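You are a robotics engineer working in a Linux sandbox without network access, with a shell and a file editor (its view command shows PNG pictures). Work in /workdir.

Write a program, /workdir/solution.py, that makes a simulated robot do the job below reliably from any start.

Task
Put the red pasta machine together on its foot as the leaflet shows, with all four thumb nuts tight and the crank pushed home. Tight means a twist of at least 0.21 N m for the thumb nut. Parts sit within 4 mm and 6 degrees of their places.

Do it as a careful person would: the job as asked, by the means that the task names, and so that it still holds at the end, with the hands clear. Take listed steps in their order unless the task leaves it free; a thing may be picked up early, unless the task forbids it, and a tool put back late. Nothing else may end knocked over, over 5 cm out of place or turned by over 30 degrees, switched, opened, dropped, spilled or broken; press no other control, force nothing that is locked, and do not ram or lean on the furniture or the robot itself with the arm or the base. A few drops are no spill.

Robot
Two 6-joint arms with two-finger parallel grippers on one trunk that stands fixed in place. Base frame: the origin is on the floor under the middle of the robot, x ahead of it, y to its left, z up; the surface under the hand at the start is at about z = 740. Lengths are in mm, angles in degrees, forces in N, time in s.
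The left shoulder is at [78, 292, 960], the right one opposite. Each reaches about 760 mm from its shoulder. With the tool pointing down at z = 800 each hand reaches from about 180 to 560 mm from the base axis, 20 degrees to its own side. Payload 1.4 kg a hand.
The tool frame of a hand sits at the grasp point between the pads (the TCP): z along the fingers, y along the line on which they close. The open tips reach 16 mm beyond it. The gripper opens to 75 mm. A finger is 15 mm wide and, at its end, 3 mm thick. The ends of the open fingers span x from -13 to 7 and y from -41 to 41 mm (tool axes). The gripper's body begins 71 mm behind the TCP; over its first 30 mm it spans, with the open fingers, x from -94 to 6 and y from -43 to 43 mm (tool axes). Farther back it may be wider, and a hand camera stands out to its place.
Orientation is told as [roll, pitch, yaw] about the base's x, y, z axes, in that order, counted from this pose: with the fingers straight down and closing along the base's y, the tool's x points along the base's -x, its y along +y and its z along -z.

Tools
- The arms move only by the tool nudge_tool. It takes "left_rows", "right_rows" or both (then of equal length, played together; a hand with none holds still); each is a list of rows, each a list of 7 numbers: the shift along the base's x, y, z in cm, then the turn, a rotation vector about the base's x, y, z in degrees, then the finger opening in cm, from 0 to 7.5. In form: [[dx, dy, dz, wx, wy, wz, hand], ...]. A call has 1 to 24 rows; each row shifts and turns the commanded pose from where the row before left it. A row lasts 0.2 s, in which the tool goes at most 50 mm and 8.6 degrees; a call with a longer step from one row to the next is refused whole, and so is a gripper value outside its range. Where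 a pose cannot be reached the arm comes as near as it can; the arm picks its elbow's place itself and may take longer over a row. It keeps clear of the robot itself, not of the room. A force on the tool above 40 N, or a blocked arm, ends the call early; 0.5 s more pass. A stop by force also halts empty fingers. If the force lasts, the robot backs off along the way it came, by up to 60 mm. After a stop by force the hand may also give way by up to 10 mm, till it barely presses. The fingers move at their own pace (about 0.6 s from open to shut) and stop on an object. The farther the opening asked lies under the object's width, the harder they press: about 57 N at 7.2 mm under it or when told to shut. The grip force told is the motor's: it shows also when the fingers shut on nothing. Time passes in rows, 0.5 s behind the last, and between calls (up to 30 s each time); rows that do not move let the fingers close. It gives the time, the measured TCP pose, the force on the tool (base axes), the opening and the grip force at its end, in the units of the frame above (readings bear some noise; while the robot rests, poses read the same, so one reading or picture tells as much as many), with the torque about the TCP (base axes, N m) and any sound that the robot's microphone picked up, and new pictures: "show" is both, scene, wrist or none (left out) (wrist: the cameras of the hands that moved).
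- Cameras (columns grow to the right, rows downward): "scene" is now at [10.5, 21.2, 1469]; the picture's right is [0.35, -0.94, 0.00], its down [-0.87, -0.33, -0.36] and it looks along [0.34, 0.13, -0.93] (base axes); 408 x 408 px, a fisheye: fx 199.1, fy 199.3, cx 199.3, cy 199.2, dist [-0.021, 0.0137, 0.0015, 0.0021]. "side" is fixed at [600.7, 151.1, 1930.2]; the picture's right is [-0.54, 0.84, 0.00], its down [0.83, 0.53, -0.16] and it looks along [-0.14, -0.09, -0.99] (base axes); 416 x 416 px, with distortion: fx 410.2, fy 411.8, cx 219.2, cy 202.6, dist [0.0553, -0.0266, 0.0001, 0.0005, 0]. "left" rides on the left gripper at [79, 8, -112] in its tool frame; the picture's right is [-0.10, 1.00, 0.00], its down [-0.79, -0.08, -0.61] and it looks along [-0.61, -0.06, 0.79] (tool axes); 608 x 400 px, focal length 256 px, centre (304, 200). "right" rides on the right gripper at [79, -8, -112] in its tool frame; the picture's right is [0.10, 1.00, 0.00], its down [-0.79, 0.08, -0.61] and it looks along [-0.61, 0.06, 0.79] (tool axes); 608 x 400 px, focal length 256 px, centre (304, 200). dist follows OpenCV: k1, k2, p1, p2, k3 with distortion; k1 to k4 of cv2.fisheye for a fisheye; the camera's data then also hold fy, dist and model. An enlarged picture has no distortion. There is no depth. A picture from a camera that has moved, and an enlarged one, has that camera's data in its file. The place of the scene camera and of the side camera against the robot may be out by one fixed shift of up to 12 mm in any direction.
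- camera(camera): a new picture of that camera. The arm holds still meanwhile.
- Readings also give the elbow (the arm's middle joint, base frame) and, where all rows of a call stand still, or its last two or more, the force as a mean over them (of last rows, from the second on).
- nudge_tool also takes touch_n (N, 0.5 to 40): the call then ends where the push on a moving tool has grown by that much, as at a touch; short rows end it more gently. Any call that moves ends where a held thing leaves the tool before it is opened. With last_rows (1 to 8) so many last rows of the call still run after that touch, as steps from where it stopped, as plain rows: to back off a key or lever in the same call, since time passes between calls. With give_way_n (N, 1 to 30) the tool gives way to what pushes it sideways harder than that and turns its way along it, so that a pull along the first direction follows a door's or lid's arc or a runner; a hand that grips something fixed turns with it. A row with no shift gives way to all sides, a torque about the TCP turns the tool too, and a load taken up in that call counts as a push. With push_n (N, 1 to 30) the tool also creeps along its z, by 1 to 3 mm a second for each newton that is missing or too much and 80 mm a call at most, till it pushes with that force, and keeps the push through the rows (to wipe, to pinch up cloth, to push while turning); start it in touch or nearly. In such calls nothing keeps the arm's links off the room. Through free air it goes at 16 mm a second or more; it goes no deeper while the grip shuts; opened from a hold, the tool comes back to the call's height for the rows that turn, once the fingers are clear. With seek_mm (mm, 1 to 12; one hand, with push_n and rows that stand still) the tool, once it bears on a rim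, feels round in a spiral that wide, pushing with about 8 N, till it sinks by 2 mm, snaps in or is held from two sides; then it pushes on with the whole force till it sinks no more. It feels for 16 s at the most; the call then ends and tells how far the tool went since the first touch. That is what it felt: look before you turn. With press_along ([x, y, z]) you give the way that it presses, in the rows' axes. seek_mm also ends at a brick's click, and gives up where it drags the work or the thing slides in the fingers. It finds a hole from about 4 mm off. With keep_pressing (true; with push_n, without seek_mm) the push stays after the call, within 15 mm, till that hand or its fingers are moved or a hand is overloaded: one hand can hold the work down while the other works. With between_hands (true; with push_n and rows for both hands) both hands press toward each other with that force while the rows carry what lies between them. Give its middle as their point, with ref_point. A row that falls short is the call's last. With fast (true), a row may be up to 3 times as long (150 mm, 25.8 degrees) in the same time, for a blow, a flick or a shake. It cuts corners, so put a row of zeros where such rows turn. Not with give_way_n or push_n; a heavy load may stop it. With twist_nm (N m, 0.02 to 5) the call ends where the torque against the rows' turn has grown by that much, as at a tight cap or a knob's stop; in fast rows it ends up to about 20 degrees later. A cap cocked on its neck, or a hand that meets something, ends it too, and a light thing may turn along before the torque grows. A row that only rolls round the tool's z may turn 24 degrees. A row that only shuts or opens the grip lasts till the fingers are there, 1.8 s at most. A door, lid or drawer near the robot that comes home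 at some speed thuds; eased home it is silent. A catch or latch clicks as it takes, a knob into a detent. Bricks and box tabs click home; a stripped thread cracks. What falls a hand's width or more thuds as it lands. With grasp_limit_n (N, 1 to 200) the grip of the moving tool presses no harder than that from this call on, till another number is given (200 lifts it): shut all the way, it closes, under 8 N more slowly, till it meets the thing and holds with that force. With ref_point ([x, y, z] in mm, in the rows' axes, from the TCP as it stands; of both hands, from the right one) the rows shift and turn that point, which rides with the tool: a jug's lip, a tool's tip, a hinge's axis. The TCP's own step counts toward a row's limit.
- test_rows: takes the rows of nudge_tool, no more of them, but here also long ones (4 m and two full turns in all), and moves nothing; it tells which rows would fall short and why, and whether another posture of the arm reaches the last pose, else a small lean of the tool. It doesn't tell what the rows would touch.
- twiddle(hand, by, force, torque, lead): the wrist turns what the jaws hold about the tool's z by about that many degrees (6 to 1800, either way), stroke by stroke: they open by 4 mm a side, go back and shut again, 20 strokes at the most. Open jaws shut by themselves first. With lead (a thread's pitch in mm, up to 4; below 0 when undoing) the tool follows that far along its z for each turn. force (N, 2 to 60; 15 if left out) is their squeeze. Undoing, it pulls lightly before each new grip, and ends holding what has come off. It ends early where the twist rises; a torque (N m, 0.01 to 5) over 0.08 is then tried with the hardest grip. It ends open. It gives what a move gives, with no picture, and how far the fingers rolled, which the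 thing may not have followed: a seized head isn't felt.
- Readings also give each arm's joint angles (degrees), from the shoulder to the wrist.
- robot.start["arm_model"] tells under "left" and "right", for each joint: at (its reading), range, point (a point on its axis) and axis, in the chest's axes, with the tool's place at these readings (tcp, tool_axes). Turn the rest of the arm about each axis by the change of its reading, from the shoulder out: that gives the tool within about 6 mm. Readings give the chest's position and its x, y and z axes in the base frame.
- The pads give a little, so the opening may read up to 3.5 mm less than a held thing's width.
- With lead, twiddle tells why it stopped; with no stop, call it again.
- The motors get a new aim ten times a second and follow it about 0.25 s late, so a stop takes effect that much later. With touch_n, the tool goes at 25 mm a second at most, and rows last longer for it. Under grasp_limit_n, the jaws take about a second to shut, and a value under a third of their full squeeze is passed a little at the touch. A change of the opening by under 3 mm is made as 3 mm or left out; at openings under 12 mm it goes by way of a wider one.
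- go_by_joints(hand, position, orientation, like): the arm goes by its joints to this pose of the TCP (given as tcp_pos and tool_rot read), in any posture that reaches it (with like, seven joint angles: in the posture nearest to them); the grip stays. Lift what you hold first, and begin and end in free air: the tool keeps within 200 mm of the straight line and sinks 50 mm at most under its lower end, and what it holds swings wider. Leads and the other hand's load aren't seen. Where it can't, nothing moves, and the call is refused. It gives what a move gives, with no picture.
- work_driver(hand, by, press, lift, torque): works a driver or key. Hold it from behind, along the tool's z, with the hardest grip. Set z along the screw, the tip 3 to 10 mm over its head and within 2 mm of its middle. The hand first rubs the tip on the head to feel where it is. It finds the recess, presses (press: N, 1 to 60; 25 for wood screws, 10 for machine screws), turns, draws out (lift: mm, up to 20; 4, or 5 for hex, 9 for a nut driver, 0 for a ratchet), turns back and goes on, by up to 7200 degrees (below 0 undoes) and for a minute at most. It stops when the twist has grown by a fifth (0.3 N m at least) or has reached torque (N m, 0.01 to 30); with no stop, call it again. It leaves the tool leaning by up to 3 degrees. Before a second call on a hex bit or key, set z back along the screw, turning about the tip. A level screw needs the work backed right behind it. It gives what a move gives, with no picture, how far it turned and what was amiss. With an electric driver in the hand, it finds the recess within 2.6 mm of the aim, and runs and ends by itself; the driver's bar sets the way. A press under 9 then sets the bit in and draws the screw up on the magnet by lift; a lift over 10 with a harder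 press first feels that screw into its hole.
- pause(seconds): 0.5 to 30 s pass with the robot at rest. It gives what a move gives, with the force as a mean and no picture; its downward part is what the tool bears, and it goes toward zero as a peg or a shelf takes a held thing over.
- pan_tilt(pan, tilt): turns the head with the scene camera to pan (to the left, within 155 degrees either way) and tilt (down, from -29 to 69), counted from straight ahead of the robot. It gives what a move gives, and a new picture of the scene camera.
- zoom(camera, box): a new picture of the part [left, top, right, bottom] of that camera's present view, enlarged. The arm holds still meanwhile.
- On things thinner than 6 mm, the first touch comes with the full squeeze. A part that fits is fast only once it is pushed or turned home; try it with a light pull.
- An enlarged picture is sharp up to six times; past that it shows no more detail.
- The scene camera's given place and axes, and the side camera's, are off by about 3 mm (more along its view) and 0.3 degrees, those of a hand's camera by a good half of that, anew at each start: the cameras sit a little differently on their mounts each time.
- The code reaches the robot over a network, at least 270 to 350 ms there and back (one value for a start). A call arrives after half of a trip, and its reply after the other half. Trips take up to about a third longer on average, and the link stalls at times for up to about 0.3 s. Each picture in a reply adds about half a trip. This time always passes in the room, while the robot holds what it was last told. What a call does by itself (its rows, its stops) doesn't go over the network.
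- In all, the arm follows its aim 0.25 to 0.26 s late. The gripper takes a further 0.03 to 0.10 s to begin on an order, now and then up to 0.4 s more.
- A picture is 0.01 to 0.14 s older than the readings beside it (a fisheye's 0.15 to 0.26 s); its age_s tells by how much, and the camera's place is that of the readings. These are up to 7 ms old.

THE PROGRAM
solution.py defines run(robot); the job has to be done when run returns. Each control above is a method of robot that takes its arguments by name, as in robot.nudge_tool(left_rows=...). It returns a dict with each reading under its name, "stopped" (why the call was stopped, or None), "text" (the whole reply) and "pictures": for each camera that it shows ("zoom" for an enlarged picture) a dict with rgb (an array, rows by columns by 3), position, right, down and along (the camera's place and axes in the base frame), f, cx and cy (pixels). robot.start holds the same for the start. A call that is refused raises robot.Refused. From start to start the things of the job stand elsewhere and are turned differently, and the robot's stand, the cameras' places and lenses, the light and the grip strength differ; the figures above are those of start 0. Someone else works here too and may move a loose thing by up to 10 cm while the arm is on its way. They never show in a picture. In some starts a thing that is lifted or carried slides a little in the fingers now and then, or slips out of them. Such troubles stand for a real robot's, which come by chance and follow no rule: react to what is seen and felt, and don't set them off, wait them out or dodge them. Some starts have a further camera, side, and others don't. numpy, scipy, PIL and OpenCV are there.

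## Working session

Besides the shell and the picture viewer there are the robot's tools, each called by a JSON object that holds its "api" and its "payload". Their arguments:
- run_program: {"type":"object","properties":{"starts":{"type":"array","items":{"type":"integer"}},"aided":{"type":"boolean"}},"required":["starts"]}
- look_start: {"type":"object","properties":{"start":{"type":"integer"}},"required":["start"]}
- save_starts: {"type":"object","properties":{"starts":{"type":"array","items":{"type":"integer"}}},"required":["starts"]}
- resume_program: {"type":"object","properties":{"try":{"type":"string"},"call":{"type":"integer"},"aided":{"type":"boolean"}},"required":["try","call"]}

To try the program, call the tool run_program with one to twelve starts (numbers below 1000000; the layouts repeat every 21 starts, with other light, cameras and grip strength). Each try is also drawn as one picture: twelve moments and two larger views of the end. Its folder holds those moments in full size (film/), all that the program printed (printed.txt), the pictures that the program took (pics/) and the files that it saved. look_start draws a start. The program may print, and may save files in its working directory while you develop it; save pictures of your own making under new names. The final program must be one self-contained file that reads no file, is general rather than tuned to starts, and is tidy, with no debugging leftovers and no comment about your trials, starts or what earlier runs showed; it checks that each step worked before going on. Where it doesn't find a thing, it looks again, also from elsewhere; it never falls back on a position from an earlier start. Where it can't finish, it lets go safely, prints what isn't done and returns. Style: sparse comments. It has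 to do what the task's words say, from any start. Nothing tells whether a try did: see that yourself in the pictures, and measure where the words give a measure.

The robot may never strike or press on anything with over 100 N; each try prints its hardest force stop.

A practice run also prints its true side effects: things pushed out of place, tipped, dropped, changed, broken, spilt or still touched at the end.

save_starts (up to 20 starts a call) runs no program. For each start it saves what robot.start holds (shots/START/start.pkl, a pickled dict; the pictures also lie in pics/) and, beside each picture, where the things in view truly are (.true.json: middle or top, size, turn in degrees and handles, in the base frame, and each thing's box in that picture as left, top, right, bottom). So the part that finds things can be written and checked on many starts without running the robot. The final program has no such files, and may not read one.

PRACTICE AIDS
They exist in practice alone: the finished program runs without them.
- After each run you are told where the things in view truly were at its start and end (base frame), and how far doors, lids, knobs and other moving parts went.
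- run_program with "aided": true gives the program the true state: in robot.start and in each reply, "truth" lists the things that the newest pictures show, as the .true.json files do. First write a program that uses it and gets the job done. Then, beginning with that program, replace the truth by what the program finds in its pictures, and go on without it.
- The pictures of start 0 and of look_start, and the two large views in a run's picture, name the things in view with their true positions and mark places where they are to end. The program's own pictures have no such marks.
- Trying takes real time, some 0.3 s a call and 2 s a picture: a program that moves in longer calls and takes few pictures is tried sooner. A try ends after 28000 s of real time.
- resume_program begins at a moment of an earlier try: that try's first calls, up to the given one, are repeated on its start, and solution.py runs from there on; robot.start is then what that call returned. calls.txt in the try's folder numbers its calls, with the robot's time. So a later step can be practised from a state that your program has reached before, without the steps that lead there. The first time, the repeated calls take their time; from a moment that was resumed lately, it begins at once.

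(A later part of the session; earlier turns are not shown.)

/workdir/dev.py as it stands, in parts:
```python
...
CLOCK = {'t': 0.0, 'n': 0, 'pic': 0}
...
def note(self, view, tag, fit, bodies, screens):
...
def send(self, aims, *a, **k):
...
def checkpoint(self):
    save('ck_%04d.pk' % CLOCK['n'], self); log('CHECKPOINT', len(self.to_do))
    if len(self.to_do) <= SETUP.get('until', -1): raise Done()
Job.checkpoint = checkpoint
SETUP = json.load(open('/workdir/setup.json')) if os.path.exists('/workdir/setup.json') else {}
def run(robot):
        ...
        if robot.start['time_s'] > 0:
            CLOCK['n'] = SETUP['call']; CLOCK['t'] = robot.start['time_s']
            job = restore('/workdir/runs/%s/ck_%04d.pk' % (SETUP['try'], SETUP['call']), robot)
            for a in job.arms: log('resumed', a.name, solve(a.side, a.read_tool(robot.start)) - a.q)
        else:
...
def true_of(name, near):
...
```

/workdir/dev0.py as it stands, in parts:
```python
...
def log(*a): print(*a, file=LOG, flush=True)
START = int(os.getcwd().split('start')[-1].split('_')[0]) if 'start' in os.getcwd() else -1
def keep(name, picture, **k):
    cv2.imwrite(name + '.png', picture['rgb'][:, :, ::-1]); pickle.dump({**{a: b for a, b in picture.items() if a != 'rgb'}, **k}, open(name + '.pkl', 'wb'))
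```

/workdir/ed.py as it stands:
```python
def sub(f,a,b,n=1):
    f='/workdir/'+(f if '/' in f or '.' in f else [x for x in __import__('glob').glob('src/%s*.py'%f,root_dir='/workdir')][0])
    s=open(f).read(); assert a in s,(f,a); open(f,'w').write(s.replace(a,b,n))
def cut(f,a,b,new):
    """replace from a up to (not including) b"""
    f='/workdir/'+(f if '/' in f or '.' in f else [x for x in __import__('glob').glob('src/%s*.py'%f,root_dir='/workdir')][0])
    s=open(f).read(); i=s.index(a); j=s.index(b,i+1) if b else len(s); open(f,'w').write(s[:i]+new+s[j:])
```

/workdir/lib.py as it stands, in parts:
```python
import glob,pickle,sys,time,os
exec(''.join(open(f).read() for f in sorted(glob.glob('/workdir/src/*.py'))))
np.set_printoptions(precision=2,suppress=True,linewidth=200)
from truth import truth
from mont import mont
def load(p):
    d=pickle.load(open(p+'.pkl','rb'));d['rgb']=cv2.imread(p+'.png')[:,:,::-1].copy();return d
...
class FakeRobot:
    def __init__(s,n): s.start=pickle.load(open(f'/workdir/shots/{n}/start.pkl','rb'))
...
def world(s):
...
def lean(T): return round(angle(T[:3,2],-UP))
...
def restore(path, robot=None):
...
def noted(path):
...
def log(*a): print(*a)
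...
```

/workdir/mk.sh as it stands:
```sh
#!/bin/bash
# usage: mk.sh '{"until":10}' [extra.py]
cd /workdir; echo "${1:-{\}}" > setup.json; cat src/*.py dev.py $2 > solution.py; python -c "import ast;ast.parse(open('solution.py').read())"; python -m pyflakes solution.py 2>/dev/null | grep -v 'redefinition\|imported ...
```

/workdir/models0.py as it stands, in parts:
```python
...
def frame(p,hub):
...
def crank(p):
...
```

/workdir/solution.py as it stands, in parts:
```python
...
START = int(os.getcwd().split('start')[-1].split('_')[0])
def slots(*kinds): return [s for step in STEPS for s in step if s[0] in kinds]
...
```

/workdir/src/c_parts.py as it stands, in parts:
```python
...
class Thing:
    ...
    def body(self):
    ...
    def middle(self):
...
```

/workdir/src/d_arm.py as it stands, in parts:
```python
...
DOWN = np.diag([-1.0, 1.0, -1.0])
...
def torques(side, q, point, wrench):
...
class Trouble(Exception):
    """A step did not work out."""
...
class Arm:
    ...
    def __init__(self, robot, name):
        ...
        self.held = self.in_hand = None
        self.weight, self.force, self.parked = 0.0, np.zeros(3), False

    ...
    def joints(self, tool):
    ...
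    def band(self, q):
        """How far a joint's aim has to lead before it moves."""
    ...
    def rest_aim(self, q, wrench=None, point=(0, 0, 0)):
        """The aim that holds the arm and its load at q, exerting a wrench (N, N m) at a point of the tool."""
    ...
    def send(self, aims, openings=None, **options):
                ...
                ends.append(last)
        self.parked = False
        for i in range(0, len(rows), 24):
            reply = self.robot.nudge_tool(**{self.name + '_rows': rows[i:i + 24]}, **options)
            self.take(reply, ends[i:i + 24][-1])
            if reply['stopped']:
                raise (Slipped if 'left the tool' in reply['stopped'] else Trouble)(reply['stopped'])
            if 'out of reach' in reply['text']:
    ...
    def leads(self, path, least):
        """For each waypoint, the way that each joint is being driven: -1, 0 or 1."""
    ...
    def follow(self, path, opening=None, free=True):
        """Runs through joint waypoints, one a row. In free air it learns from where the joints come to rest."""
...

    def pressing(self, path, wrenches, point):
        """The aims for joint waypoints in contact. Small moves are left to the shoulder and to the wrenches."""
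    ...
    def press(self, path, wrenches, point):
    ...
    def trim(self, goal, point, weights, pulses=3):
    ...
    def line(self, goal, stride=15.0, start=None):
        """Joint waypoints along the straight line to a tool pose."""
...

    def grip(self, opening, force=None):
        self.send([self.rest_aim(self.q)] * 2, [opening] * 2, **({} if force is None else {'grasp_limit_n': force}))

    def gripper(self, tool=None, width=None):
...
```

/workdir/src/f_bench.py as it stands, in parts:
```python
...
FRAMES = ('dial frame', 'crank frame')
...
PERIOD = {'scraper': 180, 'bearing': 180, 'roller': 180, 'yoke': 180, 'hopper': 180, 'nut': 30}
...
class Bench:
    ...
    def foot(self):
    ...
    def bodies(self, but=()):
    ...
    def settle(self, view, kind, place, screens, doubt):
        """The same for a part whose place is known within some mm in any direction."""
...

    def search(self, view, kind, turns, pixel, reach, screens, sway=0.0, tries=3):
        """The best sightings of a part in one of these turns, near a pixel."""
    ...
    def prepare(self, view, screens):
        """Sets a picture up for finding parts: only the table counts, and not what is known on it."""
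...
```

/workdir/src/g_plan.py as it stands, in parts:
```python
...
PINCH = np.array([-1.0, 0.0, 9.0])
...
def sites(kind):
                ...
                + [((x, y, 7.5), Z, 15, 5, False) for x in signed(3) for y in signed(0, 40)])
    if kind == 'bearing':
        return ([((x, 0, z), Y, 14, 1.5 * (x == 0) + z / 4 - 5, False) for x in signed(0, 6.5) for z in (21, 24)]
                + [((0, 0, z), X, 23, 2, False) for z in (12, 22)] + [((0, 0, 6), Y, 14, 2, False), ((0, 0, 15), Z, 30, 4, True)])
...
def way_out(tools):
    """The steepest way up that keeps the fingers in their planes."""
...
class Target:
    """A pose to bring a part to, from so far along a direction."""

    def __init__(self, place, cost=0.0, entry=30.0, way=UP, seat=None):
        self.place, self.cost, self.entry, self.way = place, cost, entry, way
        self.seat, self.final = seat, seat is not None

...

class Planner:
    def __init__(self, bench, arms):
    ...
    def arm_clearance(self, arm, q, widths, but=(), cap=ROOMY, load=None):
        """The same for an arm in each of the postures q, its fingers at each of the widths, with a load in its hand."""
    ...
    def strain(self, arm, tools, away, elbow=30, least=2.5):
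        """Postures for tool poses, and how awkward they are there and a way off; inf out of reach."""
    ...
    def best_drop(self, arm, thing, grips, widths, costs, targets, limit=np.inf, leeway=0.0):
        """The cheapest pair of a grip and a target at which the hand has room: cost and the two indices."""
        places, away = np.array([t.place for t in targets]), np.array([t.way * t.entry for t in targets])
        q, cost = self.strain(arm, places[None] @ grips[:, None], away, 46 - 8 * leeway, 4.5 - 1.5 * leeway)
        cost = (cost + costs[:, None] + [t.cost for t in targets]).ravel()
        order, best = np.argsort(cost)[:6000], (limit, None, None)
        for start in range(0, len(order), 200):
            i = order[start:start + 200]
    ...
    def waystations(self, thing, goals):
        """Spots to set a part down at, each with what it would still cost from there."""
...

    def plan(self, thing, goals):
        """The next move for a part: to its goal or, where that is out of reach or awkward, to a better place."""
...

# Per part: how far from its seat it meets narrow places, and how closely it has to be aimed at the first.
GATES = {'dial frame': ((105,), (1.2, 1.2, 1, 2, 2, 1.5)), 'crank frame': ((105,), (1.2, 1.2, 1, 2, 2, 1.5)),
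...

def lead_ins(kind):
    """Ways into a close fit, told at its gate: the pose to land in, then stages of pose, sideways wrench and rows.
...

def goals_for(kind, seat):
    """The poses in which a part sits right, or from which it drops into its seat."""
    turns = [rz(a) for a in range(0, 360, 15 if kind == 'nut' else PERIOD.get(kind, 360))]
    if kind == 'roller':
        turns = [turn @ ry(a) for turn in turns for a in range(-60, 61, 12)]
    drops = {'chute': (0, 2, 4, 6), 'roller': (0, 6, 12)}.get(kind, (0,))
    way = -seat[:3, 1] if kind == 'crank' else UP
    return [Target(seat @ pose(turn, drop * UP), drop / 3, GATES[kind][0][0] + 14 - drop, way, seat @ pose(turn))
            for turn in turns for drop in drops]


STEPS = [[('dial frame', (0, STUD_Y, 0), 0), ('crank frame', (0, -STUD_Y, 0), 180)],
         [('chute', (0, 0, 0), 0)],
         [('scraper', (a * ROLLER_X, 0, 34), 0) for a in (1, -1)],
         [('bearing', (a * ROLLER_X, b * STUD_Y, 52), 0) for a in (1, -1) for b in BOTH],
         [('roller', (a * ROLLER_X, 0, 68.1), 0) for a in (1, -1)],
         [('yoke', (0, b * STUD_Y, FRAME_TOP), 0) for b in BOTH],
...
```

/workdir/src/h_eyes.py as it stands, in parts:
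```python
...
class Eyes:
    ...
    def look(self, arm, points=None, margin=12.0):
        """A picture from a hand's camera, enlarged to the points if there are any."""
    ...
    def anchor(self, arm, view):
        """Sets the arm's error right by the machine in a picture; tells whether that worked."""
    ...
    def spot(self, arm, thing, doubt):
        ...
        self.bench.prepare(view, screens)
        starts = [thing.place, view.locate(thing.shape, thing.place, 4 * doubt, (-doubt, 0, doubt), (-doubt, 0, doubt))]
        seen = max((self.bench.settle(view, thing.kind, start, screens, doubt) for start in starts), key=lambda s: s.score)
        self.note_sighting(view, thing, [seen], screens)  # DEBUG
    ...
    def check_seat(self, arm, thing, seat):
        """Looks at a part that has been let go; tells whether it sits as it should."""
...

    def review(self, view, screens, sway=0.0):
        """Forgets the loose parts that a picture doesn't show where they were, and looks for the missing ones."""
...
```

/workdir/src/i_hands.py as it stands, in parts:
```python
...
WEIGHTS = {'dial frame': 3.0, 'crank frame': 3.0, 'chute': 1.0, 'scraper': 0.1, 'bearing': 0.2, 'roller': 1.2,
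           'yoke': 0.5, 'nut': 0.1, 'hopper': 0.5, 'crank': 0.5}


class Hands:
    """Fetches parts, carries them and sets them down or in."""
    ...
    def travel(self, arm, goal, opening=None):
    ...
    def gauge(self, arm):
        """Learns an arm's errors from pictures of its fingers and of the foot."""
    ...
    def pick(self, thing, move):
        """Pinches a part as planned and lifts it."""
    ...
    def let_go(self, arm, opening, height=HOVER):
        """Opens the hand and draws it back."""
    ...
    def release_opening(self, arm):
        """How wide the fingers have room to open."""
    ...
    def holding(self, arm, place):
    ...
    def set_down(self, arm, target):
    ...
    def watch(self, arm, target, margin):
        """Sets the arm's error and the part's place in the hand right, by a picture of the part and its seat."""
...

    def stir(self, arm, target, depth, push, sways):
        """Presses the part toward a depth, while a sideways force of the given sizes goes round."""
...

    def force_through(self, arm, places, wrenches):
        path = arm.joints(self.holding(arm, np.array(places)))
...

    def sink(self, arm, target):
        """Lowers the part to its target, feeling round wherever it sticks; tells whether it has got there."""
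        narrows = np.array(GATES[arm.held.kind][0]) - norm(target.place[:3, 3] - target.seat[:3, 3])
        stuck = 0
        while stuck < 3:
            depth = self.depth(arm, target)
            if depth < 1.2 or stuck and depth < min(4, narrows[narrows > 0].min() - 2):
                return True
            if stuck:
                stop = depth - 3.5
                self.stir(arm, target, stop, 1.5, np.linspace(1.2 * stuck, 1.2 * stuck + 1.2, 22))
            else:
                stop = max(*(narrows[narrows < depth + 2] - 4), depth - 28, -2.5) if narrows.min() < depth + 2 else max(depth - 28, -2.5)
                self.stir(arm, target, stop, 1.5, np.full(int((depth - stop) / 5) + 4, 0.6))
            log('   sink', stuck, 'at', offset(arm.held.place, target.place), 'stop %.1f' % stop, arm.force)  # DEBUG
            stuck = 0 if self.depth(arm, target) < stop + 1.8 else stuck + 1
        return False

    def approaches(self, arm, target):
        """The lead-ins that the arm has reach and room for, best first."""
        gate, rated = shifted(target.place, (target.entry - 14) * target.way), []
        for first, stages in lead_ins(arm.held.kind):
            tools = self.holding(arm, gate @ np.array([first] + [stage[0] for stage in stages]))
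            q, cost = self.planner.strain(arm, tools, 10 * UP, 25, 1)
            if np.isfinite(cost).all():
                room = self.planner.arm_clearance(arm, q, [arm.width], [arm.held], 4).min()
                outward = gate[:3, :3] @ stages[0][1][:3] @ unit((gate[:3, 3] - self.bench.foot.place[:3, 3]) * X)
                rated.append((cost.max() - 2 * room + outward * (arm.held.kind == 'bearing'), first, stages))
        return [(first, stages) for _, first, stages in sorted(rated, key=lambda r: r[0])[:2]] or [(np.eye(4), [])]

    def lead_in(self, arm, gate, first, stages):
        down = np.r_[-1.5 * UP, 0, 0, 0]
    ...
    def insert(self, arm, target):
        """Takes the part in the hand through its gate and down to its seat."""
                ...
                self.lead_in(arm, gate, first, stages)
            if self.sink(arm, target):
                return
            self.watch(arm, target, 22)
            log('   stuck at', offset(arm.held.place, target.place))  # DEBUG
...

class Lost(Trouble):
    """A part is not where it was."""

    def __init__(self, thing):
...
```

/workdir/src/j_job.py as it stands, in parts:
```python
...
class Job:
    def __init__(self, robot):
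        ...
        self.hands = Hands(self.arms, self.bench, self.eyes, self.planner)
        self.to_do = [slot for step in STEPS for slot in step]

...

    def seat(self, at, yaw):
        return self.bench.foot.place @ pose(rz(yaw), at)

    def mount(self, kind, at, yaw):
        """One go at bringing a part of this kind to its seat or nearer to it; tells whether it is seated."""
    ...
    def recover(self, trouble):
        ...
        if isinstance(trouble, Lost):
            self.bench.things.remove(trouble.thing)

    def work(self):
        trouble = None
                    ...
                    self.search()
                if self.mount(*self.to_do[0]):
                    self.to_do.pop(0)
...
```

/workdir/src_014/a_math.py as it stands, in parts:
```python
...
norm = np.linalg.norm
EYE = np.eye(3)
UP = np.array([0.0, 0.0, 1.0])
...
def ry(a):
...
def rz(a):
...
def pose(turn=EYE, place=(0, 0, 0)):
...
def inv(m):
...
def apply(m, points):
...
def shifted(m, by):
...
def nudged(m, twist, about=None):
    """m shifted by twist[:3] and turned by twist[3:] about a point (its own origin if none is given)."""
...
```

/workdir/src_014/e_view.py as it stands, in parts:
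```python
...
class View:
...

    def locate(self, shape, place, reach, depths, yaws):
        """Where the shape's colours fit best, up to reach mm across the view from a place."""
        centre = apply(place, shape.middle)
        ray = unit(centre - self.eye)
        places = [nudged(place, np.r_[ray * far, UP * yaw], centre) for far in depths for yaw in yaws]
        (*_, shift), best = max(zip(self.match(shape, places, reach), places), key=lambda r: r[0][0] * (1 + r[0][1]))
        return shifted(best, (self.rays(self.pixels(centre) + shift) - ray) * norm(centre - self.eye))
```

View /workdir/v/a.png

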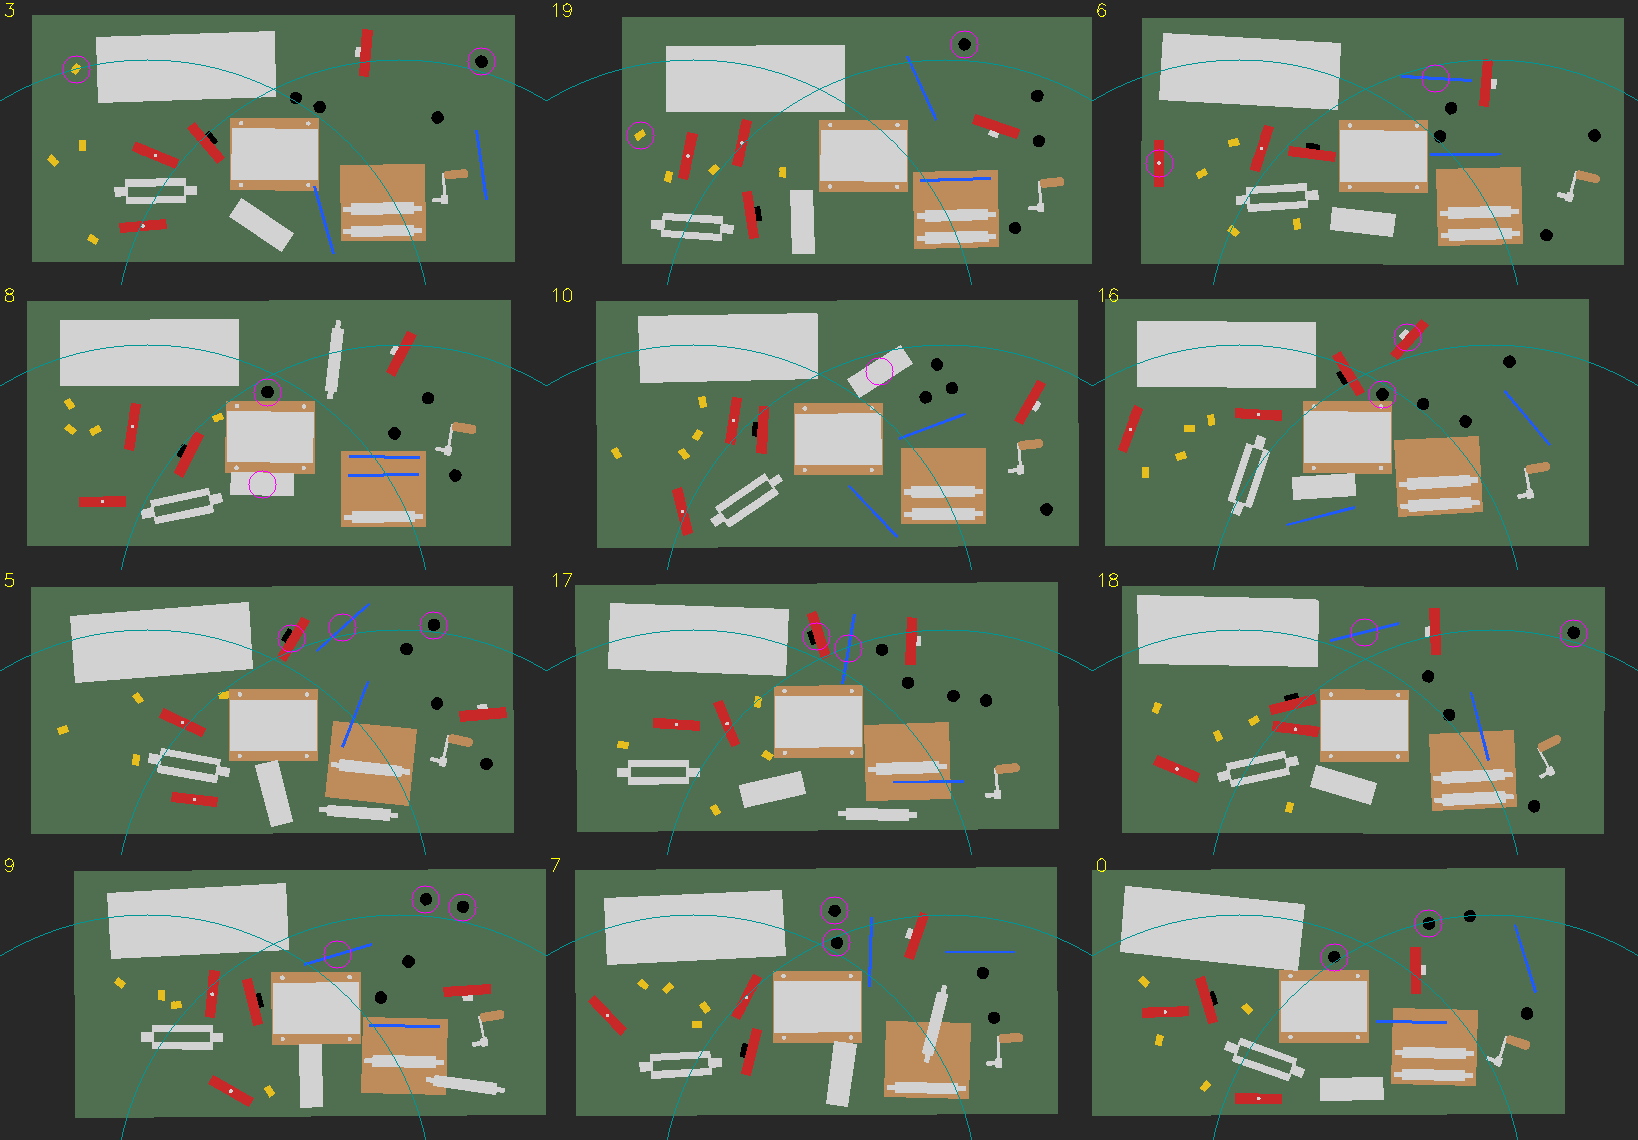

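```bash
cd /workdir && cp -r src src_015 && python - <<'E'
from ed import *
# locate: iterate, re-rendering
cut('e_','    def locate(self',None,'''    def locate(self, shape, place, reach, depths, yaws):
        """Where the shape's colours fit best, up to reach mm across the view from a place."""
        centre = apply(place, shape.middle)
        ray = unit(centre - self.eye)
        places = [nudged(place, np.r_[ray * far, UP * yaw], centre) for far in depths for yaw in yaws]
        (*_, shift), best = max(zip(self.match(shape, places, reach), places), key=lambda r: r[0][0] * (1 + r[0][1]))
        return shifted(best, (self.rays(self.pixels(centre) + shift) - ray) * norm(centre - self.eye))
''')
cut('h_',"        starts = [thing.place, view.locate","        seen = max(",'''        starts = [thing.place]
        for reach, step in ((4.5, 0), (2, 1), (1.5, 0.6), (1, 0.3))[:4 if doubt > 3 else 2]:
            steps = np.unique([-step * doubt, 0, step * doubt])
            starts.append(view.locate(thing.shape, starts[-1], reach * doubt, steps, steps))
''')
# send: twist stop
sub('d_','''            if reply['stopped']:
                raise''','''            self.heard += reply['text']
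            if reply['stopped'] and 'twist_nm' in options:
                return True
            if reply['stopped']:
                raise''')
sub('d_',"self.weight, self.force, self.parked = 0.0, np.zeros(3), False","self.weight, self.force, self.parked, self.heard = 0.0, np.zeros(3), False, ''")
sub('d_',"        self.parked = False\n        for i in range(0, len(rows)","        self.parked, self.heard = False, ''\n        for i in range(0, len(rows)")
sub('d_','''    def grip(self, opening, force=None):
        self.send([self.rest_aim(self.q)] * 2, [opening] * 2, **({} if force is None else {'grasp_limit_n': force}))''','''    def grip(self, opening, force=200):
        self.send([self.rest_aim(self.q)] * 2, [opening] * 2, grasp_limit_n=force)''')
# targets with later poses
sub('g_','''    def __init__(self, place, cost=0.0, entry=30.0, way=UP, seat=None):
        self.place, self.cost, self.entry, self.way = place, cost, entry, way
        self.seat, self.final = seat, seat is not None''','''    def __init__(self, place, cost=0.0, entry=30.0, way=UP, seat=None, turned=False):
        self.place, self.cost, self.entry, self.way = place, cost, entry, way
        self.seat, self.final, self.turned = seat, seat is not None, turned''')
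sub('g_','''        q, cost = self.strain(arm, places[None] @ grips[:, None], away, 46 - 8 * leeway, 4.5 - 1.5 * leeway)
''','''        q, cost = self.strain(arm, places[None] @ grips[:, None], away, 46 - 8 * leeway, 4.5 - 1.5 * leeway)
        if targets[0].turned:
            cost = cost + stroke_costs(q[..., 5], np.isfinite(cost))
''')
sub('g_','''class Planner:''','''def stroke_costs(wrist, reached):
    """The cost of a short stroke from each of the evenly turned poses along the last axis, going clockwise."""
    free, steps = reached, 0
    for k in range(1, 11):
        free = free & np.roll(reached & (np.abs(wrist - np.roll(wrist, -1, -1)) < 60), k, -1)
        steps = steps + free
    return np.where(steps >= 3, 0.6 * (10 - steps), np.inf)


class Planner:''')
cut('g_','# Per part: how far from its seat','def lead_ins','''# Per part: how far from its seat it meets narrow places, with how much it feels along x and y at each,
# and how closely it has to be aimed at the first.
GATES = {'dial frame': ({105: (1, 1)}, (1.2, 1.2, 1, 2, 2, 1.5)), 'crank frame': ({105: (1, 1)}, (1.2, 1.2, 1, 2, 2, 1.5)),
         'chute': ({62: (0.4, 1), 4: (1, 0.4)}, (2, 1.0, 1, 2.5, 3, 1.2)),
         'scraper': ({28: (1, 0.4), 18: (0.4, 1)}, (1.2, 1.2, 1, 0.8, 4, 0.45)),
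         'bearing': ({10: (1, 1)}, (1.0, 1.0, 1, 2.5, 2.5, 1.5)),
         'roller': ({18: (1, 0.6), 6.4: (0.4, 1)}, (1.3, 1.0, 1, 1.5, 8, 0.8)),
         'yoke': ({43: (1, 1)}, (1.2, 1.2, 1, 2, 2, 1.5)), 'nut': ({11: (1, 1)}, (0.8, 0.8, 1, 2.5, 2.5, 20)),
         'hopper': ({9: (1, 1)}, (1.3, 1.3, 1, 1.5, 3, 0.9)), 'crank': ({21.4: (1, 1)}, (1.2, 1, 1.2, 2, 10, 2))}


''')
sub('g_',"        if kind == 'bearing':\n            first","        if kind == 'bearing':\n            first")
cut('g_','def goals_for','STEPS =','''def goals_for(kind, seat):
    """The poses in which a part sits right, or from which it drops or swings into its seat."""
    entry = max(GATES[kind][0]) + 14
    if kind == 'crank':
        return [Target(seat @ pose(ry(a)), abs(a) / 8, entry, -seat[:3, 1], seat @ pose(ry(a))) for a in range(-100, 101, 10)]
    turns = [rz(a) for a in range(0, 360, 15 if kind == 'nut' else PERIOD.get(kind, 360))]
    if kind == 'roller':
        turns = [turn @ ry(a) for turn in turns for a in range(-60, 61, 12)]
    drops = {'chute': (0, 2, 4, 6), 'roller': (0, 6, 12)}.get(kind, (0,))
    return [Target(seat @ pose(turn, drop * UP), drop / 3, entry - drop, UP, seat @ pose(turn), kind == 'nut')
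            for turn in turns for drop in drops]


''')
sub('g_','''    def plan(self, thing, goals):''','''    def stroke(self, nut):
        """The arm and the tool poses of the longest stroke that turns a nut clockwise on its stud."""
        best = (0, None, None)
        for arm, tilt in itertools.product(self.arms, range(-54, 55, 9)):
            turns = [rz(a) @ ry(tilt) @ DOWN for a in range(0, -720, -6)]
            tools = np.array([pose(turn, apply(nut.place, (0, 0, 12)) - turn @ PINCH) for turn in turns])
            q, cost = self.strain(arm, tools, -10 * UP, 38, 5)
            free = np.isfinite(cost)
            if free.any():
                free[free] = self.arm_clearance(arm, q[free], [28, 48], [nut], 6) > 0.5
            first = 0
            for i in np.flatnonzero(free):
                first = first if i and free[i - 1] and np.abs(q[i] - q[i - 1]).max() < 25 else i
                start = max(first, i - 32)
                worth = (i - start) / (1 + cost[start:i + 1].mean() / 12)
                best = max(best, (worth, arm, tools[start:i + 1]), key=lambda b: b[0])
        if not best[0]:
            raise Trouble('the nut cannot be turned')
        return best[1:]

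    def prod(self, thing, point, way):
        """The arm and the tool pose with which shut fingers best push at a point."""
        turns = [rz(a) @ ry(b) @ rz(c) @ DOWN for a in range(0, 360, 15) for b in range(-90, -29, 10) for c in range(0, 360, 15)]
        tools = np.array([pose(turn, point - 16 * turn[:, 2]) for turn in turns if turn[:, 2] @ way > 0.7])
        best = (np.inf, None, None)
        for arm in self.arms:
            q, cost = self.strain(arm, tools, -30 * way, 40, 8)
            i = np.flatnonzero(np.isfinite(cost))
            if len(i):
                wrist = np.array([np.abs(torques(arm.side, q[k], point, np.r_[way, 0, 0, 0])[3:]).max() for k in i])
                room = self.arm_clearance(arm, q[i], [0], [thing], 12)
                cost = cost[i] / 3 + 100 * wrist + np.where(room > 3, 20 / room.clip(3), np.inf)
                best = min(best, (cost.min(), arm, tools[i[np.argmin(cost)]]), key=lambda b: b[0])
        if best[1] is None:
            raise Trouble(f'the {thing.kind} cannot be pushed')
        return best[1:]

    def plan(self, thing, goals):''')
# hands
cut('i_','    def stir(self','    def force_through','''    def stir(self, arm, target, depth, push, sways, oval=(1, 1)):
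        """Presses the part toward a depth, while a sideways force of the given sizes goes round an oval."""
        places = [shifted(target.place, d * target.way) for d in np.linspace(self.depth(arm, target), depth, len(sways) + 1)[1:]]
        if sways[-1] > 1.5:
            places = places[-1:] * len(places)
        first = self.bench.foot.place[:3, 0]
        axes, phases = np.array([first, np.cross(target.way, first)]), np.arange(len(sways)) * np.pi / 4
        forces = np.c_[np.cos(phases), np.sin(phases)] * oval * np.c_[sways] @ axes - push * target.way
        self.force_through(arm, places, np.c_[forces, 0 * forces])

''')
cut('i_','    def sink(self','    def approaches','''    def sink(self, arm, target):
        """Lowers the part to its target, feeling round wherever it sticks; tells whether it has got there."""
        narrows, ovals = map(np.array, zip(*GATES[arm.held.kind][0].items()))
        narrows = narrows - norm(target.place[:3, 3] - target.seat[:3, 3])
        stuck = 0
        while stuck < 3:
            depth = self.depth(arm, target)
            if depth < 1.2 or stuck and depth < min(4, narrows[narrows > 0].min() - 2):
                return True
            if stuck:
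                stop, oval = depth - 3.5, ovals[np.argmin(np.abs(narrows - depth))]
                self.stir(arm, target, stop, 1.8, np.linspace(0.4, 1.6, 22) + 0.8 * stuck, oval)
            else:
                stop = max(*(narrows[narrows < depth + 2] - 4), depth - 28, -2.5)
                self.stir(arm, target, stop, 2.2, np.full(int((depth - stop) / 5) + 7, 1.0))
            log('   sink', stuck, 'at', offset(arm.held.place, target.place), 'stop %.1f' % stop, arm.force)  # DEBUG
            stuck = 0 if self.depth(arm, target) < stop + 1.8 else stuck + 1
        return False

''')
cut('i_','    def approaches','    def lead_in','''    def approaches(self, arm, target):
        """The lead-ins that the arm has reach and room for, best first."""
        gate, rated = shifted(target.place, (target.entry - 14) * target.way), []
        for first, stages in lead_ins(arm.held.kind):
            tools = self.holding(arm, gate @ np.array([first] + [stage[0] for stage in stages]))
            q, cost = self.planner.strain(arm, tools, 10 * UP, 25, 1)
            if np.isfinite(cost).all():
                room = self.planner.arm_clearance(arm, q, [arm.width], [arm.held], 4).min()
                outward = gate[:3, :3] @ stages[0][1][:3] @ unit((gate[:3, 3] - self.bench.foot.place[:3, 3]) * X)
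                rated.append((cost.max() - 2 * room - 3 * outward * (arm.held.kind == 'bearing'), first, stages))
        return [(first, stages) for _, first, stages in sorted(rated, key=lambda r: r[0])[:2]] or [(np.eye(4), [])]

''')
sub('i_','''            if self.sink(arm, target):
                return
''','''            if self.start_nut(arm, target) if target.turned else self.sink(arm, target):
                return
''')
sub('i_','''

class Lost(Trouble):''','''
    def start_nut(self, arm, target):
        """Feels the nut onto its stud and gives it a first turn; tells whether it has stayed on."""
        def centred():
            self.watch(arm, target, 22)
            log('   nut at', offset(arm.held.place, target.place), true_of('nut', target.place[:3, 3]))  # DEBUG
            return norm(offset(arm.held.place, target.place)[:2]) < 1.4

        self.stir(arm, target, 7, 1.8, np.full(8, 0.8))
        centred()  # DEBUG
        self.stir(arm, target, 7, 1.8, np.linspace(0.8, 2, 22))
        if not centred():
            return False
        start = pose(rz(yaw_of(arm.held.place)), target.place[:3, 3] + (self.depth(arm, target) - 2) * UP)
        places = np.array([start @ pose(rz(-a)) for a in range(6, 180, 6)])
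        q, cost = self.planner.strain(arm, self.holding(arm, places), 10 * UP, 34, 3)
        free = np.isfinite(cost)
        free[free] = self.planner.arm_clearance(arm, q[free], [arm.width + 14], [arm.held], 6) > -1
        count = int(np.cumprod(free).sum())
        log('   first stroke', count * 6)  # DEBUG
        if count:
            self.force_through(arm, places[:count], [np.r_[-1.8 * UP, 0, 0, 0]] * count)
        return centred()

    def regrip(self, arm, nut, tool):
        """Finds a nut on its stud from between the open fingers, and centres them on it at a pose told in its frame."""
        self.eyes.gauge_nut(arm, nut)
        goal = nut.place @ tool
        arm.trim(goal, apply(goal, PINCH), np.kron(np.eye(2), goal[:3, :3].T) / np.c_[[2, 3, 2, 4, 5, 20]], 2)

    def screw_down(self, nut, seat):
        """Runs a nut down its stud with a light grip that slips at the end, then tightens it with a firm one."""
        nut.place = shifted(seat, (nut.place[2, 3] - seat[2, 3]) * UP)
        arm, tools = self.planner.stroke(nut)
        log('== screw', arm.name, 'lean', lean(tools[0]), 'range', 6 * (len(tools) - 1))  # DEBUG
        self.gauge(arm)
        self.travel(arm, arm.joints(shifted(tools[0], 24 * way_out(tools[0]))), NUT_OPENING)
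        self.eyes.gauge_nut(arm, nut)
        tools, lead, height, idle = inv(nut.place) @ tools, np.zeros(6), np.inf, 0
        arm.follow(arm.line(nut.place @ tools[0], 8))
        for _ in range(90):
            self.regrip(arm, nut, tools[0])
            height, before = nut.place[2, 3] - seat[2, 3], height
            path = arm.joints(nut.place @ tools)
            log('   height %.2f' % height, true_of('nut', seat[:3, 3]))  # DEBUG
            if height < 1.2:
                arm.grip(0, 30)
                fine = [q for a, b in zip(path, path[1:]) for q in np.linspace(a, b, 3)[1:]]
                aims = [arm.rest_aim(q) + way * arm.band(q) for q, way in zip(fine, arm.leads(fine, arm.LEAST_STEP))]
                q0 = arm.tool()  # DEBUG
                tight = arm.send(aims, twist_nm=0.3)
                log('   tighten', tight, 'turned', offset(arm.tool(), q0), 'command', arm.command[:3, 3] - arm.tool()[:3, 3], arm.torque, arm.force)  # DEBUG
                if tight:
                    self.nut_tests(arm, nut, seat)  # DEBUG
                    self.let_go(arm, NUT_OPENING, 30)
                    return
            else:
                arm.stride(path[3::3], 0, grasp_limit_n=12)
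                log('   stroke lag', offset(arm.tool(), arm.tool(path[3::3][-1])), 'width', arm.width, arm.torque)  # DEBUG
            arm.stride(path[::3][-2::-1], NUT_OPENING, lead)
            lead = np.clip(lead + 0.6 * (path[0] - arm.q), -2, 2)
            log('   back', offset(arm.tool(), arm.tool(path[0])))  # DEBUG
        raise Trouble('the nut does not get tight')

    def push_home(self, crank, seat):
        """Presses the crank's hub in with the fingertips."""
        way, face = seat[:3, 1], apply(seat, (0, -14, 0))
        crank.place = seat
        arm, tool = self.planner.prod(crank, face, way)
        log('== push', arm.name, tool[:3, 2], arm.joints(tool))  # DEBUG
        self.gauge(arm)
        self.travel(arm, arm.joints(shifted(tool, -30 * way)), 30)
        self.eyes.gauge_crank(arm, crank, seat)
        arm.follow(arm.line(shifted(tool, -12 * way), 8))
        self.eyes.gauge_crank(arm, crank, seat)
        arm.grip(0)
        for force in (6, 12, 18, 24):
            near = shifted(tool, -8 * way)
            arm.trim(near, face, np.kron(np.eye(2), seat[:3, :3].T) / np.c_[[1.5, 4, 1.5, 5, 5, 5]])
            ramp = np.r_[0, 0, np.linspace(0, force, 9), force, force, force, np.linspace(force, 0, 5)]
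            arm.press(arm.joints(np.array([tool] * len(ramp))), np.outer(ramp, np.r_[way, 0, 0, 0]), (0, 0, 16))
            log('   pushed', force, offset(arm.tool(), tool), arm.force)  # DEBUG
            arm.follow(arm.line(near, 8))
            self.eyes.gauge_crank(arm, crank, seat)
        arm.follow(arm.line(shifted(tool, -40 * way), 8))


class Lost(Trouble):''')
sub('i_',"'yoke': 0.5, 'nut': 0.1, 'hopper': 0.5, 'crank': 0.5}\n","'yoke': 0.5, 'nut': 0.1, 'hopper': 0.5, 'crank': 0.5}\nNUT_OPENING = 46.0\n")
sub('d_','''    def pressing(self''','''    def stride(self, path, opening, lead=0.0, **options):
        """Sets the fingers, then runs briskly through joint waypoints."""
        aims = [self.rest_aim(q) + way * self.band(q) for q, way in zip(path, self.leads(path, self.LEAST_STEP))]
        aims = [self.rest_aim(self.q)] * 2 + aims[:-1] + [aims[-1] + lead] * 2 + [self.rest_aim(path[-1])]
        self.send(aims, [opening] * len(aims), fast=True, **options)

    def pressing(self''')
sub('h_','''    def review(self''','''    def gauge_nut(self, arm, nut):
        """Measures how high a nut stands on its stud."""
        view = self.look(arm, apply(nut.place, nut.shape.corners), 28)
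        self.anchor(arm, view)
        screens = self.bench.bodies([nut]) + arm.gripper()
        fits = [view.fit([nut.body()], spread(EYE, 0.6, 0.6, 2.5, 0.7, 0.7, 10), screens, shifted(np.eye(4), z * UP), (8, 5, 4))
                for z in (0, -1.5)]
        fit = max(fits, key=lambda f: f.quality)
        self.note(view, 'nut', fit, [nut.body()], screens)  # DEBUG
        if fit.quality < 0.33:
            raise Lost(nut)
        nut.place = shifted(nut.place, fit.twist[2] * UP)

    def gauge_crank(self, arm, crank, seat):
        """Measures how far the crank stands out and how it hangs."""
        view = self.look(arm, apply(seat, crank.shape.corners), 40)
        self.anchor(arm, view)
        screens = self.bench.bodies([crank]) + arm.gripper()
        places = [seat @ pose(ry(a), (0, -out, 0)) for a in range(-30, 31, 6) for out in (0, 4, 8)]
        fits = [view.fit([(crank.shape, p)], spread(seat, 2, 2.5, 0.6, 1, 4, 1), screens, reaches=(10, 6, 4)) for p in places]
        fit, place = max(zip(fits, places), key=lambda r: r[0].quality)
        self.note(view, 'crank', fit, [(crank.shape, place)], screens)  # DEBUG
        crank.place = fit.motion @ place
        log('   crank', offset(inv(seat) @ crank.place, np.eye(4)), true_of('crank', seat[:3, 3]))  # DEBUG

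    def review(self''')
# job
cut('j_','    def mount(self','    def search(self','''    def mount(self, kind, seat):
        """One go at bringing a part of this kind to its seat or nearer to it; gives the part if it is seated."""
        goals = goals_for(kind, seat)
        plans = [(self.planner.plan(t, goals), t) for t in self.bench.things if t.kind == kind and not t.fitted]
        plans = [plan for plan in plans if plan[0]]
        if not plans:
            raise Trouble(f'no {kind} can be reached')
        move, thing = min(plans, key=lambda plan: plan[0].cost)
        arm = move.arm
        log('== %s %s from' % (kind, arm.name), thing.middle(), 'to', move.target.place[:3, 3], 'cost %.1f final %d rough %d gap %d' % (move.cost, move.target.final, move.rough, move.gap), 'lean', lean(thing.place @ move.grip), lean(move.target.place @ move.grip), 'pinch', apply(move.grip, PINCH), move.grip[:3, 1])  # DEBUG
        self.hands.pick(thing, move)
        grip = inv(arm.in_hand)[None], np.array([arm.width + 2]), np.zeros(1)
        index = self.planner.best_drop(arm, thing, *grip, goals, leeway=2)[2] if move.target.final else None
        if index is None:
            spots = [move.target] * (not move.target.final) or self.planner.waystations(thing, goals)
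            index = self.planner.best_drop(arm, thing, *grip, spots, leeway=2)[2]
            self.hands.set_down(arm, spots[index or 0])
            return None
        target = goals[index]
        log('   goal', offset(target.place, seat), 'lean', lean(target.place @ grip[0][0]))  # DEBUG
        self.hands.insert(arm, target)
        self.hands.let_go(arm, self.hands.release_opening(arm))
        if kind in ('nut', 'crank'):
            thing.fitted = True
        elif not self.eyes.check_seat(arm, thing, target.seat):
            raise Trouble(f'the {kind} does not sit right')
        return thing

    def step(self, kind, at, yaw):
        """One go at a step of the leaflet; tells whether it is done."""
        seat = self.bench.foot.place @ pose(rz(yaw), at)
        if not self.placed:
            self.placed = self.mount(kind, seat)
            if self.placed and kind in ('nut', 'crank'): self.checkpoint()  # DEBUG
        if not self.placed:
            return False
        if kind == 'nut':
            self.hands.screw_down(self.placed, seat)
        if kind == 'crank':
            self.hands.push_home(self.placed, seat)
        self.placed = None
        return True

''')
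cut('j_','    def seat(self','    def mount','')
sub('j_',"self.to_do = [slot for step in STEPS for slot in step]","self.to_do, self.placed = [slot for step in STEPS for slot in step], None")
sub('j_',"if self.mount(*self.to_do[0]):","if self.step(*self.to_do[0]):")
sub('j_',"""            self.bench.things.remove(trouble.thing)
""","""            self.bench.things.remove(trouble.thing)
            self.placed = None
""")
# harness: automatic checkpoints by time
sub('dev.py',"""            CLOCK['n'] = SETUP['call']; CLOCK['t'] = robot.start['time_s']
            job = restore('/workdir/runs/%s/ck_%04d.pk' % (SETUP['try'], SETUP['call']), robot)
""","""            import glob
            found = [l.split() + [f] for f in sorted(glob.glob('/workdir/runs/*_start%d/cks.txt' % START)) for l in open(f)]
            n, t, f = min(found[::-1], key=lambda c: abs(float(c[1]) - robot.start['time_s']))
            CLOCK['n'] = int(n); CLOCK['t'] = robot.start['time_s']; log('from', f, n, t)
            job = restore(f.replace('cks.txt', 'ck_%04d.pk' % int(n)), robot); job.__dict__.setdefault('placed', None); job.troubles = 0
""")
sub('dev.py',"log('CHECKPOINT', len(self.to_do))","log('CHECKPOINT', len(self.to_do)); print(CLOCK['n'], CLOCK['t'], file=open('cks.txt', 'a'))")
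sub('dev.py',"SETUP = json","START = int(os.getcwd().split('start')[-1].split('_')[0])\ndef slots(*kinds): return [s for step in STEPS for s in step if s[0] in kinds]\nSETUP = json")
E
grep CHECKPOINT runs/015_start4/log.txt; for s in 1 4 6 20; do grep CHECKPOINT runs/015_start$s/log.txt | awk '{print $1,$2}' > runs/015_start$s/cks.txt; done
cat > x1.py <<'E'
def nut_tests(self, arm, nut, seat):
    for over in (2, 4, 6):
        q0 = arm.tool(); goal = arm.joints(nudged(q0, np.r_[0, 0, 0, -over * UP], seat[:3, 3]))
        arm.send([arm.rest_aim(goal)] * 5); log('   over', over, 'moved', offset(arm.tool(), q0), arm.torque, arm.force)
    arm.send([arm.rest_aim(arm.q)] * 2)
Hands.nut_tests = nut_tests
def plan1(job):
    L = START % 21
    if CLOCK['n'] < 20:
        if L == 1: job.to_do = slots('crank frame') + slots('yoke')[:1] + [('nut', (-43, -87, 94), 0)]
        if L == 4: job.to_do = slots(*FRAMES, 'scraper')
        if L == 20: job.to_do = slots('dial frame') + slots('yoke')[1:] + [('nut', (43, 87, 94), 0)]
        if L == 6: job.to_do = slots('crank frame') + slots('crank')
    job.work()
E
./mk.sh '{"call_fn":"plan1"}' x1.py
cat > t.py <<'E'
from lib import *
for n in (103,117,141):
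    d=noted('runs/015_start4/n/%04d_spot.pk'%n); v=d['view']; job=restore('runs/015_start4/ck_0100.pk'); b=job.bench
    b.prepare(v,d['screens']); shape,place=d['bodies'][0]; starts=[place]; doubt=5; t0=time.time()
    for reach, step in ((4.5, 0), (2, 1), (1.5, 0.6), (1, 0.3)):
        steps = np.unique([-step * doubt, 0, step * doubt])
        starts.append(v.locate(shape, starts[-1], reach * doubt, steps, steps))
    for s in starts:
        r=b.settle(v,'scraper',s,d['screens'],5); print(offset(s,place),offset(r.place,place),'%.2f %.2f %.0f'%(r.agreement,r.quality,r.score))
    print(time.time()-t0)
for s in (2,13,20):
    b,P=world(s)
    for k,at,yaw in STEPS[6]:
        n=Thing('nut',b.foot.place@pose(EYE,at));t0=time.time();a,T=P.stroke(n);print(s,at,a.name,lean(T[0]),6*(len(T)-1),'%.1fs'%(time.time()-t0))
    seat=b.foot.place@pose(EYE,(0,-110,30));c=Thing('crank',seat);t0=time.time();a,T=P.prod(c,apply(seat,(0,-14,0)),seat[:3,1]);print(a.name,T[:3,2],a.joints(T),torques(a.side,a.joints(T),apply(seat,(0,-14,0)),np.r_[seat[:3,1],0,0,0]),time.time()-t0)
E
python t.py
```

```text
  12    21 CHECKPOINT 5
  47   104 CHECKPOINT 4
  77   172 CHECKPOINT 3
 100   227 CHECKPOINT 2
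 103   238 CHECKPOINT 2
 117   261 CHECKPOINT 2
 129   279 CHECKPOINT 2
 141   296 CHECKPOINT 2
 153   314 CHECKPOINT 2
[0. 0. 0. 0. 0. 0.] [ 0.33 -3.27  5.18  2.09  0.33 -1.72] -0.96 0.36 -247
[-10.66 -10.83 -14.45   0.     0.     0.  ] [-22.06 -10.77  -1.15   0.12   4.32  -0.17] 0.99 0.87 306
[ -1.14  -9.3  -10.98   0.     0.     0.  ] [-6.48 -9.48 -0.32 -0.07  2.52 -0.15] 0.99 0.88 433
[ 0.01 -8.73 -4.66  0.    0.    0.  ] [-1.82 -9.22  0.85 -0.54  1.46 -0.14] 0.98 0.89 477
[ 1.19 -8.63 -5.58  0.    0.    0.  ] [-1.07 -9.06  0.67 -0.21  1.62 -0.14] 0.97 0.87 463
0.11003851890563965
[0. 0. 0. 0. 0. 0.] [-2.22 -4.26  5.24 -0.03  0.27 -1.55] -0.95 0.37 -258
[-10.51 -11.83 -14.43   0.     0.     0.  ] [-19.29 -11.27   0.28  -0.52   2.83   0.26] 0.98 0.89 339
[ -1.   -10.47 -10.87   0.     0.     0.  ] [-2.53 -9.76  1.26 -0.47  1.3   0.29] 0.98 0.90 481
[ 0.79 -9.76 -3.62  0.    0.    0.  ] [-1.63 -9.68  1.23 -0.51  1.57  0.29] 0.98 0.89 474
[ 0.91 -9.56 -0.9   0.    0.    0.  ] [-0.86 -9.61  1.13 -0.52  1.75  0.28] 0.98 0.89 486
0.11042261123657227
[0. 0. 0. 0. 0. 0.] [-2.33 -4.45  3.9  -0.62 -1.76 -1.88] -0.95 0.38 -282
[-10.35 -12.97 -14.4    0.     0.     0.  ] [-16.99 -11.55   0.22  -0.34   2.45   0.18] 0.98 0.89 361
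[ -4.72 -10.59  -7.59   0.     0.     0.  ] [ -5.26 -10.5    1.66  -0.28   0.79   0.21] 0.98 0.90 462
[ -6.36 -10.6   -4.84   0.     0.     0.  ] [ -6.23 -10.65   1.96  -0.55   0.66   0.21] 0.98 0.90 451
[ -6.85 -10.54  -3.03   0.     0.     0.  ] [ -6.9  -10.64   2.05  -0.29   0.52   0.21] 0.97 0.90 448
0.08861064910888672
2 (43.0, -87.0, 94.0) right 36 144 0.1s
2 (43.0, 87.0, 94.0) right 45 108 0.1s
2 (-43.0, -87.0, 94.0) right 9 192 0.1s
2 (-43.0, 87.0, 94.0) right 36 156 0.1s
right [ 0.24  0.91 -0.34] [-13.51  61.24  82.52  32.17  20.05  49.34] [ 0.46  0.03  0.06  0.03 -0.03  0.  ] 0.08955264091491699
13 (43.0, -87.0, 94.0) left 45 108 0.1s
13 (43.0, 87.0, 94.0) left 36 144 0.1s
13 (-43.0, -87.0, 94.0) left 36 150 0.1s
13 (-43.0, 87.0, 94.0) left 9 192 0.1s
right [ 0.25  0.95 -0.17] [ 10.99  63.54  97.23 -48.85  27.72  85.4 ] [ 0.46 -0.03 -0.05 -0.01 -0.01  0.  ] 0.09716463088989258
20 (43.0, -87.0, 94.0) right 54 126 0.1s
20 (43.0, 87.0, 94.0) left 36 132 0.1s
20 (-43.0, -87.0, 94.0) right 27 156 0.1s
20 (-43.0, 87.0, 94.0) left 9 192 0.1s
right [ 0.25  0.95 -0.17] [  5.13  60.68  97.79 -41.34  22.39  64.65] [ 0.46 -0.01 -0.02 -0.01 -0.02  0.01] 0.09214568138122559
```

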